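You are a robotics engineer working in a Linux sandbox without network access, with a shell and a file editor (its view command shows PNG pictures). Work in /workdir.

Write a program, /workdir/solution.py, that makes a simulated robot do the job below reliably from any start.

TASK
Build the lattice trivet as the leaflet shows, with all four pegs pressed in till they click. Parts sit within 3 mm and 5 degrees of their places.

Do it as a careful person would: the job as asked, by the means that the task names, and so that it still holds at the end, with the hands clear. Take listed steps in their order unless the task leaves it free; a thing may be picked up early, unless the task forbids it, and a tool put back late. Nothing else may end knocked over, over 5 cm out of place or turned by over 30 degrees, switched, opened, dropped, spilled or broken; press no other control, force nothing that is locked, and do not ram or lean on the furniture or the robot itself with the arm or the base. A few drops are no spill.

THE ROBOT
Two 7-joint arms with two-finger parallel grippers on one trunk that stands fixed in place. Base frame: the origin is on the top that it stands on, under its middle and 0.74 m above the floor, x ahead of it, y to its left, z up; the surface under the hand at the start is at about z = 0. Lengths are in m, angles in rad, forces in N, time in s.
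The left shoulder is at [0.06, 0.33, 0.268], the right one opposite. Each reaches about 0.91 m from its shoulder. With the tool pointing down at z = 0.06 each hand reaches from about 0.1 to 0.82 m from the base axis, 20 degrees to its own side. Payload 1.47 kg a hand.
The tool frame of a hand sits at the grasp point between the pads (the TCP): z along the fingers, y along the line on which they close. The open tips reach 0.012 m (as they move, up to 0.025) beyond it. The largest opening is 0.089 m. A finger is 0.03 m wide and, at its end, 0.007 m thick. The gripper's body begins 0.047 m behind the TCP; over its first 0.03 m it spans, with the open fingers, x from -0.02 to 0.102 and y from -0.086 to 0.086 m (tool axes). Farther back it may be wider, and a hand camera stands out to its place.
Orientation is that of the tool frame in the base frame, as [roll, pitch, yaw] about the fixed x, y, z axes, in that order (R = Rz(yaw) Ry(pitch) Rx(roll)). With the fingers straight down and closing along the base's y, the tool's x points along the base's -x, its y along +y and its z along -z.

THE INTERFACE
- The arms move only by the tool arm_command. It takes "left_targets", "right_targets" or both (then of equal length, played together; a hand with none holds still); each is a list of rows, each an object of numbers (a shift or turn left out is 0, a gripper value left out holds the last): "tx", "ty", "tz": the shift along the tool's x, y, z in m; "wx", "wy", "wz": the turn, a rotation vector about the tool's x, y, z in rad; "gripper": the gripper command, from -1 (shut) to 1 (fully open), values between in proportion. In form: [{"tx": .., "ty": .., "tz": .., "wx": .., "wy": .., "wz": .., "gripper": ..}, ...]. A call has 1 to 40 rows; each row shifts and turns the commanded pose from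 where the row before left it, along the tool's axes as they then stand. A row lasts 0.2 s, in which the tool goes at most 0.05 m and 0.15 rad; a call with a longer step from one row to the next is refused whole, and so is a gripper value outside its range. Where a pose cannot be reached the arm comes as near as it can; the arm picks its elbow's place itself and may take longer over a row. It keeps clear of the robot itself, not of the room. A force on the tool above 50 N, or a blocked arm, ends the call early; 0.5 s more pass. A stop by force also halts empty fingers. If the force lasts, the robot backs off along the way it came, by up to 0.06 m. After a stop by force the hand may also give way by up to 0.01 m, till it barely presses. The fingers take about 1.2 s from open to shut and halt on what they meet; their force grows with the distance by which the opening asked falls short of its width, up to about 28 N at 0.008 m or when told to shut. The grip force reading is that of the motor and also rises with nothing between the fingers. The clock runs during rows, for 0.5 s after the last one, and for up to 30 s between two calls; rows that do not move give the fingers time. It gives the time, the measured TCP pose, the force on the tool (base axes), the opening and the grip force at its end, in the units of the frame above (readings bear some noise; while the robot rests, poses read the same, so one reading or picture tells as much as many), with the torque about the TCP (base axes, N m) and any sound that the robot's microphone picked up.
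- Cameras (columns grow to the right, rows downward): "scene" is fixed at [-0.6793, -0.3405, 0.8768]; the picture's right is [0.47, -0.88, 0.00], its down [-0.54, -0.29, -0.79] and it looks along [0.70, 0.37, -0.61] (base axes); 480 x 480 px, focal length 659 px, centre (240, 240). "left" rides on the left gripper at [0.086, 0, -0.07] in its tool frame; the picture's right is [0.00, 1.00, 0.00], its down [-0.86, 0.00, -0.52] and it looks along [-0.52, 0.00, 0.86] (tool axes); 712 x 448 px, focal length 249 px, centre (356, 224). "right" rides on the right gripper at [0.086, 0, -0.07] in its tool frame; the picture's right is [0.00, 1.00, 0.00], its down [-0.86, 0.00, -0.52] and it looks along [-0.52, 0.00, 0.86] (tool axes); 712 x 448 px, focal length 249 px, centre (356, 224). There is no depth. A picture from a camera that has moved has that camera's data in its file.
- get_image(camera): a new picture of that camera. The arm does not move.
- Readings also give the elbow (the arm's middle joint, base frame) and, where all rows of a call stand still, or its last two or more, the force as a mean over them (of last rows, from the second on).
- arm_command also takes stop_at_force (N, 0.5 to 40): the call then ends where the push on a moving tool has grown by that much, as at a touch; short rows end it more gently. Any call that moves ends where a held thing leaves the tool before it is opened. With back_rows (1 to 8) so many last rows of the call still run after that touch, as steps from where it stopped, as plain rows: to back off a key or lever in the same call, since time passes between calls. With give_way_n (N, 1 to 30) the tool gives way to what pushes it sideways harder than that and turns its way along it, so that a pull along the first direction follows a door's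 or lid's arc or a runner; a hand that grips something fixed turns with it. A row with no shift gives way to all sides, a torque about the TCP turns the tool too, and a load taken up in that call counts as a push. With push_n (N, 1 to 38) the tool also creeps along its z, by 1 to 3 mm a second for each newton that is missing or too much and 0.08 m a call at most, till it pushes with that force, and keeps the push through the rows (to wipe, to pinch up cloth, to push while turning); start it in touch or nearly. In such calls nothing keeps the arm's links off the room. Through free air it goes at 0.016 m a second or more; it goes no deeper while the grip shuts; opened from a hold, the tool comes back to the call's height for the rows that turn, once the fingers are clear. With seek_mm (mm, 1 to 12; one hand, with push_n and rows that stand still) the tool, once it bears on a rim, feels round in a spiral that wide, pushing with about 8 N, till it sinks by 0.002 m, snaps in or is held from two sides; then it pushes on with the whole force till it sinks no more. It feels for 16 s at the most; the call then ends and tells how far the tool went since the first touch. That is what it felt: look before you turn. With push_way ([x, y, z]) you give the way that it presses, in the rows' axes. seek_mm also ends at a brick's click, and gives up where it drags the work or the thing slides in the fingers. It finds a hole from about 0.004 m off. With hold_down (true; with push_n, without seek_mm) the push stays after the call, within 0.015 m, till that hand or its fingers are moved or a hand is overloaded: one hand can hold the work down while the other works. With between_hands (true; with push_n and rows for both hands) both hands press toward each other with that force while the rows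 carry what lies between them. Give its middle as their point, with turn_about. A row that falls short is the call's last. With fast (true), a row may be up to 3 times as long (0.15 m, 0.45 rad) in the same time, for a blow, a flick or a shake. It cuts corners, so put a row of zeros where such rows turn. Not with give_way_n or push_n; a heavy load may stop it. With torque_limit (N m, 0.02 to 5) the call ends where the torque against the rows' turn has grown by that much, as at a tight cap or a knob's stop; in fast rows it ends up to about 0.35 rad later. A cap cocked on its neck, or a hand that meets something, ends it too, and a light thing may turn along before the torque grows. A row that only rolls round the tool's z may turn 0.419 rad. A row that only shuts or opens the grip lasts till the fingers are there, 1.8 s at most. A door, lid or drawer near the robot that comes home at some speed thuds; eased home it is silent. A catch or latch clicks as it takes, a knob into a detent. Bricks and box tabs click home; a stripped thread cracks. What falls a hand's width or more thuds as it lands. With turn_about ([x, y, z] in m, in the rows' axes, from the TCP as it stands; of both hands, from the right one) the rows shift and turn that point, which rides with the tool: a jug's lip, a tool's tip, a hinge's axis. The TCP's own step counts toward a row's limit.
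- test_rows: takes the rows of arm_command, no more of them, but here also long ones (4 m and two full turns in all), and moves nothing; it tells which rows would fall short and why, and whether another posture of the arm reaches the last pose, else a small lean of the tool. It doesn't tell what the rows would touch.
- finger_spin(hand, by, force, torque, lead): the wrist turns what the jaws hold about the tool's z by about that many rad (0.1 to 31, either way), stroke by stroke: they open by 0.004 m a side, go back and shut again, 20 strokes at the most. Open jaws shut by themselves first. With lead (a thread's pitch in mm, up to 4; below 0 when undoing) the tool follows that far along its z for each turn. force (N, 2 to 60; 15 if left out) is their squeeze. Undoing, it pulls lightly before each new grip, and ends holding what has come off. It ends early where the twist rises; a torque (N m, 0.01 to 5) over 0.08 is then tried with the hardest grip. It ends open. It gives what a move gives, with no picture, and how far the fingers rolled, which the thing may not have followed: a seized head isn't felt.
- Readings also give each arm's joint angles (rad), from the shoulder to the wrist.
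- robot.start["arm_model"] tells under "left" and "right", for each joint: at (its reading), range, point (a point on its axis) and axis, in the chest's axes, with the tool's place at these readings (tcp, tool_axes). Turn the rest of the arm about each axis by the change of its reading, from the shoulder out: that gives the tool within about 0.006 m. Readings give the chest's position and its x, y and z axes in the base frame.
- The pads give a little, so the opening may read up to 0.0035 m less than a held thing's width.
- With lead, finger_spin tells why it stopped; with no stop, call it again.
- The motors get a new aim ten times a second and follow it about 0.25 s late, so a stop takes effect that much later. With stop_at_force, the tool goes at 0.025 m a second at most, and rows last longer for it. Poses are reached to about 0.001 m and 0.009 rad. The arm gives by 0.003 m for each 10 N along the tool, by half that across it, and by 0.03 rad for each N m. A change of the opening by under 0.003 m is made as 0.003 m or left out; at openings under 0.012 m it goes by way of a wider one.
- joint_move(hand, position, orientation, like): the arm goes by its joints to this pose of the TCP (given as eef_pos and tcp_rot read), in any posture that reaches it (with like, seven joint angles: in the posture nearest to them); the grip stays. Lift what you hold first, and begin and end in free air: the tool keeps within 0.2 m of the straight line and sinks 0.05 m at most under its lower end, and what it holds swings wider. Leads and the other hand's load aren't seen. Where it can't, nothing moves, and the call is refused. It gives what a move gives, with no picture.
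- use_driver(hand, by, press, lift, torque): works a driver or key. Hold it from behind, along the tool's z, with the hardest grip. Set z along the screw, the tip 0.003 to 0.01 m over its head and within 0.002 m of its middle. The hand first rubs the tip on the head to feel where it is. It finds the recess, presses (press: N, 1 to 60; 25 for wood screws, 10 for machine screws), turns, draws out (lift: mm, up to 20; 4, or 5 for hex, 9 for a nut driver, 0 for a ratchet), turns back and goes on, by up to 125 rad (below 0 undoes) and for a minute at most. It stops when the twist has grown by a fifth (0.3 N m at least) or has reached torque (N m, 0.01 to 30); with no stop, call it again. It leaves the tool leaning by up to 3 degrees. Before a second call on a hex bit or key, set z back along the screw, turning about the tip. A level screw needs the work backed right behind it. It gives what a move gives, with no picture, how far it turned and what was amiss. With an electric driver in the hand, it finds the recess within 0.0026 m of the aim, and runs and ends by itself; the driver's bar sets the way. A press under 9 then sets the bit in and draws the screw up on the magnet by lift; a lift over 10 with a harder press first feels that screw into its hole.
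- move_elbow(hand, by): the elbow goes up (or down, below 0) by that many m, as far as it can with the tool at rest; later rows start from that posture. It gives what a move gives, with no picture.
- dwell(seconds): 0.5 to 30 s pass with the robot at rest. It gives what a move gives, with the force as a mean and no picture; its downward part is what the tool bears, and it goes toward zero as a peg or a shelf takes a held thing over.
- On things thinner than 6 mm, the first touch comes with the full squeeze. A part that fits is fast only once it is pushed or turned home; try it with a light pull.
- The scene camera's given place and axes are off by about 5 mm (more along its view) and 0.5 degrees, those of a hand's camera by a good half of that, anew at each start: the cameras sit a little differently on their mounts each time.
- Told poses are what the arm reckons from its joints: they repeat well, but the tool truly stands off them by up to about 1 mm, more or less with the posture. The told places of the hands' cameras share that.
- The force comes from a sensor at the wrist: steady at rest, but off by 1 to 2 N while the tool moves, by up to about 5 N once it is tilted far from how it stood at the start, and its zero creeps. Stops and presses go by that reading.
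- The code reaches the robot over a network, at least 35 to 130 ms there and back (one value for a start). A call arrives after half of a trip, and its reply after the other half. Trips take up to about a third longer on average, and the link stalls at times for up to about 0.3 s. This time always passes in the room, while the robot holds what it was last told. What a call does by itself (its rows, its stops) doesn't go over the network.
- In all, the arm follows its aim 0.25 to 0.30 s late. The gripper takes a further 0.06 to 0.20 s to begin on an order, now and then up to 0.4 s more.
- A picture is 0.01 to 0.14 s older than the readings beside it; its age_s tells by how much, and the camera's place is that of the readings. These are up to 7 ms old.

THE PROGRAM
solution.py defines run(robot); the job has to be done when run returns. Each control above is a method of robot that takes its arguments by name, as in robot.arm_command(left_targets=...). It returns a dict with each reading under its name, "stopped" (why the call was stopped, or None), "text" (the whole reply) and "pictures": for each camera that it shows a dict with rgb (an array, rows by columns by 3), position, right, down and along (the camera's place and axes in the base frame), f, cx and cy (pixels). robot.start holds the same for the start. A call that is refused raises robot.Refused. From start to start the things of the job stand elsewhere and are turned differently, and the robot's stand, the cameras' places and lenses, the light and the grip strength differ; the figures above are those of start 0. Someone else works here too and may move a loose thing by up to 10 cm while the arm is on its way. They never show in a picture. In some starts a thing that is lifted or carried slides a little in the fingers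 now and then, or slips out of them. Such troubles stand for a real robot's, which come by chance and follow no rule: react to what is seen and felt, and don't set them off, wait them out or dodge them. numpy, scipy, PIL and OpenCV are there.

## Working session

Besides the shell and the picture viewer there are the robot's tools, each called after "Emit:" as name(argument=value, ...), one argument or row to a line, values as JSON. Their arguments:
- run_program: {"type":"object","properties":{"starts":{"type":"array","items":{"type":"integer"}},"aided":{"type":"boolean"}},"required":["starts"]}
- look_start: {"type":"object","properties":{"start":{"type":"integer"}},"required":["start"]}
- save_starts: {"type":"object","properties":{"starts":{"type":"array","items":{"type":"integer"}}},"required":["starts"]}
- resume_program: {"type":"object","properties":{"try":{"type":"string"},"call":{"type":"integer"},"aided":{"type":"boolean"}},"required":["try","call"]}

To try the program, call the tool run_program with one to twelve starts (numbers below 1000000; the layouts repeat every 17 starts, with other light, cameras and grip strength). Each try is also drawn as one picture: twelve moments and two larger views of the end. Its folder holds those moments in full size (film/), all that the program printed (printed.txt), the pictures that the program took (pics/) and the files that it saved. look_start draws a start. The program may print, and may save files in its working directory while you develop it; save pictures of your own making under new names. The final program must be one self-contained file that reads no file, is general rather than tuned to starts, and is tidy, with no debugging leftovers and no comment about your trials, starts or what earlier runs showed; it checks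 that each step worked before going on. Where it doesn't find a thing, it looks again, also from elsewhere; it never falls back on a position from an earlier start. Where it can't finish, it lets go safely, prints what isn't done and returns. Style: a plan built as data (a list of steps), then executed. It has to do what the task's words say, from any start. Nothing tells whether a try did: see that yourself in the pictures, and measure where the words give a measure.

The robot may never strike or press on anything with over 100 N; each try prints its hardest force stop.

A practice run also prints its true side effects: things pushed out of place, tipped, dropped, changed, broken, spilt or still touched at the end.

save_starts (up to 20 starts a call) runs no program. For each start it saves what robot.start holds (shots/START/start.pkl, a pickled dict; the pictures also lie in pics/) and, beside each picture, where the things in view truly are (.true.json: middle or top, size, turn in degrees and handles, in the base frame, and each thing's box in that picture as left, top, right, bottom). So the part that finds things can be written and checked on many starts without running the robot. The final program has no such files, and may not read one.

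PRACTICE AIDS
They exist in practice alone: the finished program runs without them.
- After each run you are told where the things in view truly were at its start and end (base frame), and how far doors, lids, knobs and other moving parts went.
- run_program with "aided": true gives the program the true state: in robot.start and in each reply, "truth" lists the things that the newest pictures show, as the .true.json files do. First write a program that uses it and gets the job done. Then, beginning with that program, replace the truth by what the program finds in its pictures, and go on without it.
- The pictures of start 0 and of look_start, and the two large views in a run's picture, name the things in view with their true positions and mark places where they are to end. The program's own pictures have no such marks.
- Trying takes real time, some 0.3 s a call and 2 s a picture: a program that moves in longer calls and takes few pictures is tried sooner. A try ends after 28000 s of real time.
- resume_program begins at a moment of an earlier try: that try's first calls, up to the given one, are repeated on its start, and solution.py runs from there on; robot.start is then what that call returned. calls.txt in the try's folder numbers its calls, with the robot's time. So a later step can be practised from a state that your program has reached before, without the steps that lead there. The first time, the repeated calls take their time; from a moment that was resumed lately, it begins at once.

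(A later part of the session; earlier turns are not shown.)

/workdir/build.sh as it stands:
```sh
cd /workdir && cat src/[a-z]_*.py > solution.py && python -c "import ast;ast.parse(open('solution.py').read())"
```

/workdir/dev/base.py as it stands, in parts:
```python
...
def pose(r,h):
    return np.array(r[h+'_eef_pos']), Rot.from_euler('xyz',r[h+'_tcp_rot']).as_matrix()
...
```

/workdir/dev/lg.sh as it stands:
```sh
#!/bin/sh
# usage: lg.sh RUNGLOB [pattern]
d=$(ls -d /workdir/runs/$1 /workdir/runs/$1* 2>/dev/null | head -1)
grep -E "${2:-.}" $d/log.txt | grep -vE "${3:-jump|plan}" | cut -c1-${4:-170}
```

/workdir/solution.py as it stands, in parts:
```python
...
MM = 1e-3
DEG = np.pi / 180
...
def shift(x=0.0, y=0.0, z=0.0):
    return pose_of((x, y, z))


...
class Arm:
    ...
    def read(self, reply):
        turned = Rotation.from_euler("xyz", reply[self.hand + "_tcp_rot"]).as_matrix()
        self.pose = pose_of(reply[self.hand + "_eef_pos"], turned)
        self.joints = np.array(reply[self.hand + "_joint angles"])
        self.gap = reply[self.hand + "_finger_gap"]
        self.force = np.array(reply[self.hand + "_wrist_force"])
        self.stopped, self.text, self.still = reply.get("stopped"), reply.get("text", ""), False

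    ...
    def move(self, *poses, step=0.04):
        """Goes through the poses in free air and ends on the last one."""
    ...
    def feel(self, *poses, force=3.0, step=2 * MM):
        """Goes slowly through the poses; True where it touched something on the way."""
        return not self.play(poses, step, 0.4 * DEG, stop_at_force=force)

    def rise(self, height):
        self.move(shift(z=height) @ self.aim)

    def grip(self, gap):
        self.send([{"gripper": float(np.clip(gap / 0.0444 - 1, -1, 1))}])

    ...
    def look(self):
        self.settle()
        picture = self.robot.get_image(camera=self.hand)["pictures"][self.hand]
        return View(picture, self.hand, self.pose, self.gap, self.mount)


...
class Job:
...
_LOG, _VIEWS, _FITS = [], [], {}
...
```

```bash
cd /workdir && grep -h "posture" runs/*/log.txt runs/*/printed.txt 2>/dev/null | sed 's/[-0-9.]\+/N/g' | grep -o "[^;(]*posture[^;)]*" | sort | uniq -c | sort -rn | head; grep -rn "test_rows" old/src1/*.py dev/*.py | head -5 | cut -c1-200; echo; for s in 0 1 7 13 14; do sh dev/lg.sh 020_start$s 'STEP|entered|press' XX | awk '/STEP lay dark/{p=1;n=0} /STEP lay pale/{p=0} p&&/entered/{n++; if(n==3) print $3,$4,$5,$6,$7,$8,$9,$10,$11}' ; done | head -24; for s in 7 13 14; do sh dev/lg.sh 020_start$s 'STEP|press' XX | awk '/STEP lay pale/{p=1} /STEP lay keep/{p=0} p&&/press/{printf "%s:%s ", $3,$5} END{print ""}'; done
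```

```text
     21  another posture of the arm reaches the last pose
      7  no clear posture reaches the last pose from here
old/src1/e_arm.py:59:                    return not rows or "every row is in reach" in self.robot.test_rows(**{self.hand + "_targets": rows})
old/src1/z_dev.py:19:            elif k != 'test_rows':
dev/exp1.py:29:        r=robot.test_rows(**{h+'_targets':rows}); print(len(rows),r['text'][:420])
dev/probe.py:13:        print('   ',robot.test_rows(right_targets=rows)['text'][-330:] if isinstance(robot.test_rows(right_targets=rows),dict) else robot.test_rows(right_targets=rows)[-330:])

False [0.3 0.1 0.5] [-0.96 0.26 16.93 -1.74 0.21
False [-0.3 0.1 0.3] [-1.62 0.48 16.24 0.68 2.77
False [ 0.2 -0.1 0.2] [-0.68 0.19 16.44 0.85
False [ 0.4 0.1 -0.1] [-1.17 -0.2 16.27 -1.81
False [ 0.4 -0.1 -0.3] [-1.3 -0.04 16.56 -2.17
False [ 0.1 0. -0.4] [-1.13 0.33 16.67 -0.63
False [-0.9 -0.7 2. ] [-1.32 -0.1 17.74 2.95
False [ 0. -0.2 -0.1] [-1.34 0.1 15.61 1.11
False [ 0.2 -0.2 0. ] [-1.22 -0.14 16.83
False [ 0.1 0.1 -0.2] [-1.34 -0.09 16.14 -3.91
False [ 0.1 0.2 -0.1] [-0.82 -0.09 16.03 1.27
False [-0.4 -0.2 -0.5] [-1.26 -0.32 17.15 1.21 -5.62
False [-0.3 -0.3 -0.2] [-1.44 0.07 16.93 -1.74 -2.84
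False [-0.9 -0.1 -0.2] [-1.07 0.17 16.76 0.75 0.31
False [-1.1 -0.2 -0.1] [-1.32 -0.01 16.75 -1.51 -1.18
False [ 0.1 0.2 -0.2] [-1.01 0.17 17.04 -1.94
False [ 0. 0.2 -0.2] [-0.51 0.47 16.57 -2.66
False [ 0. 0.2 -0.2] [-0.7 0.06 16.51 0.52
False [ 0.1 -0.1 -0.2] [-0.41 0.27 16.56 4.27
6:0.5517 6:0.1508 6:-0.1528 6:0.4662 
6:0.3236 6:0.2886 6:0.2172 6:0.5627 
6:0.3016 6:0.07565 6:0.09879 6:-0.06988 
```

```bash
cd /workdir && cat > dev/probe.py <<'E'
def tell(arm,tag):
    arm.look(); t=_VIEWS[-1]['truth']
    print(tag,np.round(arm.force,1),[(x['centre'],x['yaw'],x['tilt']) for x in t if x['name'] in('keeper bar','trivet frame') and x['centre'][0]<0.35],[(x['centre'][2],x['tilt']) for x in t if x['name']=='black peg' and x['centre'][0]<0.25])
def _run(robot):
    job=Job(robot); arm=job.arms['right']; job.working=arm
    tell(arm,'in')
    arm.grip(23*MM); tell(arm,'open')
    arm.rise(0.058-arm.tips); arm.grip(0); tell(arm,'up')
    for f in (12,22,32,40):
        arm.feel(shift(z=0.031-f*0.4*MM-arm.tips)@arm.aim,force=f); tell(arm,f'{f} {arm.tips*1e3:.1f}')
E
sh build.sh; cat dev/probe.py >> solution.py; sed -n '519,524p' runs/020_start7/calls.txt
```

```text
519 619.4 s dwell
520 620.9 s arm_command
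521 621.9 s arm_command
522 623.2 s arm_command
523 624.4 s arm_command
524 625.1 s arm_command
```

Emit:
resume_program(
  try="020_start7",
  call=522,
  aided=true,
)

```text
start 7: the program ran to its end; ended at 650 s after 27 calls; force stops 0; side effects: lt peg2 is still touched; picture: runs/022_start7/film.png
truly, at the start (base frame, m): trivet frame middle [0.32, 0.134, 0.013], turned -141.0 degrees; dark slat middle [0.42, 0.25, 0.01], turned -40.0 degrees; pale slat middle [0.147, 0.072, 0.01], turned -42.0 degrees; dark slat middle [0.455, 0.269, 0.01], turned -46.0 degrees; pale slat middle [0.208, -0.05, 0.01], turned -50.0 degrees; dark slat middle [0.474, 0.311, 0.01], turned -48.0 degrees; pale slat middle [0.15, -0.048, 0.01], turned -45.0 degrees; dark slat middle [0.606, 0.278, 0.01], turned -42.0 degrees; pale slat middle [0.138, -0.109, 0.01], turned -47.0 degrees; keeper bar middle [0.508, 0.462, 0.005], turned -74.0 degrees; keeper bar middle [0.073, -0.156, 0.005], turned -17.0 degrees; black peg middle [0.445, 0.017, 0.019], turned -147.0 degrees; black peg middle [0.403, -0.01, 0.019], turned -147.0 degrees; black peg middle [0.362, -0.038, 0.019], turned -147.0 degrees; black peg middle [0.32, -0.066, 0.019], turned -147.0 degrees; lattice trivet leaflet middle [0.501, -0.144, 0.133], turned -130.0 degrees
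truly, at the end (base frame, m): trivet frame middle [0.324, 0.136, 0.013], turned -142.0 degrees; dark slat middle [0.354, 0.098, 0.016], turned -142.0 degrees; pale slat middle [0.362, 0.165, 0.016], turned -52.0 degrees; dark slat middle [0.334, 0.123, 0.016], turned -142.0 degrees; pale slat middle [0.286, 0.106, 0.016], turned -52.0 degrees; dark slat middle [0.314, 0.148, 0.016], turned 38.0 degrees; pale slat middle [0.336, 0.146, 0.016], turned -52.0 degrees; dark slat middle [0.294, 0.174, 0.016], turned 38.0 degrees; pale slat middle [0.311, 0.126, 0.016], turned -52.0 degrees; keeper bar middle [0.377, 0.068, 0.021], turned 38.0 degrees; keeper bar middle [0.271, 0.204, 0.021], turned -142.0 degrees; black peg middle [0.445, 0.017, 0.019], turned -147.0 degrees; black peg middle [0.203, 0.151, 0.026], turned -98.0 degrees; black peg middle [0.309, 0.015, 0.021], turned -140.0 degrees; peg block middle [0.382, -0.024, 0.009], turned -147.0 degrees; lattice trivet leaflet middle [0.501, -0.144, 0.133], turned -130.0 degrees
in [-0.1  0.5 -1.6] [([0.324, 0.135, 0.014], -142.0, 0), ([0.271, 0.203, 0.022], -142.0, 0)] [(0.033, 0)]
open [0.1 0.9 0.4] [([0.324, 0.135, 0.013], -142.0, 0), ([0.271, 0.203, 0.021], -142.0, 0)] [(0.032, 0)]
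up [-0.1  0.7  0.4] [([0.324, 0.135, 0.013], -142.0, 0), ([0.271, 0.203, 0.021], -142.0, 0)] [(0.032, 0)]
12 42.8 [-0.2 -0.1  0.7] [([0.324, 0.135, 0.013], -142.0, 0), ([0.271, 0.203, 0.021], -142.0, 0)] [(0.028, 0)]
22 42.3 [-0.5  0.4  1.2] [([0.324, 0.136, 0.013], -142.0, 0), ([0.271, 0.203, 0.021], -142.0, 0)] [(0.027, 0)]
32 41.8 [ 0.1 -0.3  2.2] [([0.324, 0.136, 0.013], -142.0, 0), ([0.271, 0.203, 0.021], -142.0, 0)] [(0.027, 0)]
40 41.5 [-0.5 -0.9  2.9] [([0.324, 0.136, 0.013], -142.0, 0), ([0.271, 0.204, 0.021], -142.0, 0)] [(0.026, 0)]
real 75 views 7
```

```bash
cd /workdir && cat > dev/probe.py <<'E'
def _run(robot):
    job=Job(robot); arm=job.arms['right']; job.working=arm
    arm.grip(23*MM)
    arm.rise(0.058-arm.tips); arm.grip(0)
    arm.move(shift(z=0.049-arm.tips)@arm.aim)
    for k in range(20):
        r=robot.arm_command(right_targets=[{'tz':0.0015},{'tz':0.0},{'tz':0.0}]); arm.read(r)
        print(k,f'{arm.tips*1e3:.1f}',arm.force,np.array(r['right_wrist_torque']),arm.pose[:2,3]*1e3,r.get('heard',''),(r.get('stopped') or '')[:40])
        if r.get('heard') or r.get('stopped'): break
    arm.aim=arm.pose; arm.rise(0.03); arm.grip(0.02); arm.look()
    print([(x['centre'],x['yaw'],x['tilt']) for x in _VIEWS[-1]['truth'] if x['name'] in('keeper bar','black peg') and x['centre'][0]<0.3])
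E
sh build.sh; cat dev/probe.py >> solution.py
```

```text
(no output)
```

Emit:
resume_program(
  try="020_start7",
  call=522,
  aided=true,
)

```text
start 7: the program ran to its end; ended at 659 s after 35 calls; force stops 0; side effects: none; picture: runs/023_start7/film.png
truly, at the start (base frame, m): trivet frame middle [0.32, 0.134, 0.013], turned -141.0 degrees; dark slat middle [0.42, 0.25, 0.01], turned -40.0 degrees; pale slat middle [0.147, 0.072, 0.01], turned -42.0 degrees; dark slat middle [0.455, 0.269, 0.01], turned -46.0 degrees; pale slat middle [0.208, -0.05, 0.01], turned -50.0 degrees; dark slat middle [0.474, 0.311, 0.01], turned -48.0 degrees; pale slat middle [0.15, -0.048, 0.01], turned -45.0 degrees; dark slat middle [0.606, 0.278, 0.01], turned -42.0 degrees; pale slat middle [0.138, -0.109, 0.01], turned -47.0 degrees; keeper bar middle [0.508, 0.462, 0.005], turned -74.0 degrees; keeper bar middle [0.073, -0.156, 0.005], turned -17.0 degrees; black peg middle [0.445, 0.017, 0.019], turned -147.0 degrees; black peg middle [0.403, -0.01, 0.019], turned -147.0 degrees; black peg middle [0.362, -0.038, 0.019], turned -147.0 degrees; black peg middle [0.32, -0.066, 0.019], turned -147.0 degrees; lattice trivet leaflet middle [0.501, -0.144, 0.133], turned -130.0 degrees
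truly, at the end (base frame, m): trivet frame middle [0.324, 0.136, 0.013], turned -142.0 degrees; dark slat middle [0.354, 0.098, 0.016], turned -142.0 degrees; pale slat middle [0.362, 0.165, 0.016], turned -52.0 degrees; dark slat middle [0.334, 0.123, 0.016], turned -142.0 degrees; pale slat middle [0.286, 0.107, 0.016], turned -52.0 degrees; dark slat middle [0.314, 0.149, 0.016], turned 38.0 degrees; pale slat middle [0.336, 0.146, 0.016], turned -52.0 degrees; dark slat middle [0.294, 0.174, 0.016], turned 38.0 degrees; pale slat middle [0.311, 0.126, 0.016], turned -52.0 degrees; keeper bar middle [0.377, 0.068, 0.021], turned 38.0 degrees; keeper bar middle [0.271, 0.204, 0.021], turned -142.0 degrees; black peg middle [0.445, 0.017, 0.019], turned -147.0 degrees; black peg middle [0.445, 0.121, 0.021], turned -51.0 degrees; black peg middle [0.203, 0.151, 0.026], turned -97.0 degrees; black peg middle [0.309, 0.015, 0.021], turned -141.0 degrees; peg block middle [0.382, -0.024, 0.009], turned -147.0 degrees
0 47.8 [-0.3  0.1  0.3] [-0.02 -0.03  0.01] [203.8 150.3]  
1 46.6 [-0.1  0.7  0.5] [-0.1   0.    0.01] [203.5 150.2]  
2 46.9 [-0.3  0.2  3.8] [-0.15  0.05  0.01] [203.6 150.8]  
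3 45.6 [-0.1  0.3  4.7] [-0.17  0.03  0.01] [203.5 151.2]  
4 43.7 [-0.4 -0.3  4. ] [-0.09  0.01  0.  ] [203.5 150.6]  
5 43.6 [-0.7 -1.1  6.4] [-0.12  0.04  0.01] [203.7 151.6]  
6 43.5 [-0.8 -1.7  9.2] [-0.14  0.02  0.01] [203.6 151.8]  
7 43.0 [-1.  -1.9 10.6] [-0.19  0.01  0.01] [203.6 152.1]  
8 42.8 [-1.5 -2.2 12.2] [-0.22  0.06  0.01] [203.8 152.1]  
9 42.4 [-1.6 -3.  14.3] [-0.26  0.12  0.01] [204.1 152.4]  
10 42.0 [-1.4 -3.3 15.5] [-0.24  0.13  0.01] [204.3 152.9]  
11 41.9 [-1.6 -4.6 19.3] [-0.28  0.05  0.  ] [204.3 153.5]  
12 41.8 [-2.  -4.7 21.2] [-0.3   0.1   0.01] [204.3 153.6]  
13 41.8 [-2.2 -5.2 23.1] [-0.35  0.12  0.01] [204.5 153.9]  
14 41.5 [-2.7 -6.2 26.3] [-0.42  0.12  0.01] [204.4 154.4]  
15 41.5 [-2.1 -7.5 28.6] [-0.42  0.12  0.  ] [204.4 154.6]  
16 41.4 [-2.9 -8.3 32.2] [-0.44  0.15  0.01] [204.4 154.7]  
17 41.4 [-3.3 -8.9 34. ] [-0.52  0.14  0.  ] [204.4 154.8]  
18 41.3 [ -4.  -10.9  37.9] [-0.59  0.14  0.01] [204.5 154.9]  
19 41.3 [ -3.9 -12.1  39.8] [-0.59  0.21  0.01] [204.4 155. ]  
[([0.271, 0.204, 0.021], -142.0, 0), ([0.203, 0.151, 0.026], -97.0, 1)]
real 89 views 1
```

```bash
cd /workdir && cat > dev/probe.py <<'E'
def _run(robot):
    job=Job(robot); arm=job.arms['right']; job.working=arm
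    arm.grip(23*MM)
    arm.rise(0.058-arm.tips); arm.grip(0)
    arm.move(shift(z=0.049-arm.tips)@arm.aim)
    for f in (8,12,16,20,24,28,32,38):
        r=robot.arm_command(right_targets=[{'tz':0.0}]*5,push_n=f,give_way_n=1); arm.read(r)
        print(f,r['time'],f'{arm.tips*1e3:.1f}',arm.force,np.array(r['right_wrist_torque']),arm.pose[:2,3]*1e3,arm.pose[:2,2]/DEG,r.get('heard',''),(r.get('stopped') or '')[:60])
        if r.get('heard'): break
    print([l for l in r['text'].split('\n') if not l.startswith(('left','right_','chest'))])
    arm.aim=arm.pose; arm.rise(0.03); arm.grip(0.02); arm.look()
    print([(x['centre'],x['yaw'],x['tilt']) for x in _VIEWS[-1]['truth'] if x['name'] in('keeper bar','black peg') and x['centre'][0]<0.3])
E
sh build.sh; cat dev/probe.py >> solution.py
```

```text
(no output)
```

Emit:
resume_program(
  try="020_start7",
  call=522,
  aided=true,
)

```text
start 7: the program ran to its end; ended at 641 s after 18 calls; force stops 0; side effects: none; picture: runs/024_start7/film.png
truly, at the start (base frame, m): trivet frame middle [0.32, 0.134, 0.013], turned -141.0 degrees; dark slat middle [0.42, 0.25, 0.01], turned -40.0 degrees; pale slat middle [0.147, 0.072, 0.01], turned -42.0 degrees; dark slat middle [0.455, 0.269, 0.01], turned -46.0 degrees; pale slat middle [0.208, -0.05, 0.01], turned -50.0 degrees; dark slat middle [0.474, 0.311, 0.01], turned -48.0 degrees; pale slat middle [0.15, -0.048, 0.01], turned -45.0 degrees; dark slat middle [0.606, 0.278, 0.01], turned -42.0 degrees; pale slat middle [0.138, -0.109, 0.01], turned -47.0 degrees; keeper bar middle [0.508, 0.462, 0.005], turned -74.0 degrees; keeper bar middle [0.073, -0.156, 0.005], turned -17.0 degrees; black peg middle [0.445, 0.017, 0.019], turned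 -147.0 degrees; black peg middle [0.403, -0.01, 0.019], turned -147.0 degrees; black peg middle [0.362, -0.038, 0.019], turned -147.0 degrees; black peg middle [0.32, -0.066, 0.019], turned -147.0 degrees; lattice trivet leaflet middle [0.501, -0.144, 0.133], turned -130.0 degrees
truly, at the end (base frame, m): trivet frame middle [0.324, 0.135, 0.013], turned -142.0 degrees; dark slat middle [0.354, 0.098, 0.016], turned -142.0 degrees; pale slat middle [0.362, 0.165, 0.016], turned -52.0 degrees; dark slat middle [0.334, 0.123, 0.016], turned -142.0 degrees; pale slat middle [0.286, 0.106, 0.016], turned -52.0 degrees; dark slat middle [0.314, 0.148, 0.016], turned 38.0 degrees; pale slat middle [0.336, 0.146, 0.016], turned -52.0 degrees; dark slat middle [0.294, 0.173, 0.016], turned 38.0 degrees; pale slat middle [0.311, 0.126, 0.016], turned -52.0 degrees; keeper bar middle [0.377, 0.068, 0.021], turned 38.0 degrees; keeper bar middle [0.271, 0.203, 0.021], turned -142.0 degrees; black peg middle [0.445, 0.017, 0.019], turned -147.0 degrees; black peg middle [0.203, 0.15, 0.021], turned -97.0 degrees; black peg middle [0.309, 0.015, 0.021], turned -140.0 degrees; peg block middle [0.382, -0.024, 0.009], turned -147.0 degrees; lattice trivet leaflet middle [0.501, -0.144, 0.133], turned -130.0 degrees
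8 629.9 43.6 [-1.4 -0.8  6.1] [-0.15  0.01  0.01] [203.7 151. ] [0.1 0.1]  
12 631.5 42.3 [-0.5 -1.9 11. ] [-0.08  0.08  0.02] [203.5 150.2] [-0.06  0.24]  
16 633.1 41.6 [ 0.4 -0.6 14.9] [-0.19  0.04  0.01] [203.7 149.8] [-0.06  0.24]  
20 634.7 40.9 [-0.1  0.4 18.6] [-0.08  0.06  0.01] [203.5 149.7] [0.12 0.22]  
24 636.3 35.9 [-1.3 -2.3 25.1] [-0.17  0.    0.02] [203.4 149.8] [0.1 0.1] snap 
['time: 636.3', "right joints allow a turn about the tool's z of: [3.665, -3.491]", 'heard: snap']
[([0.271, 0.203, 0.021], -142.0, 0), ([0.203, 0.15, 0.021], -97.0, 0)]
real 39 views 1
```

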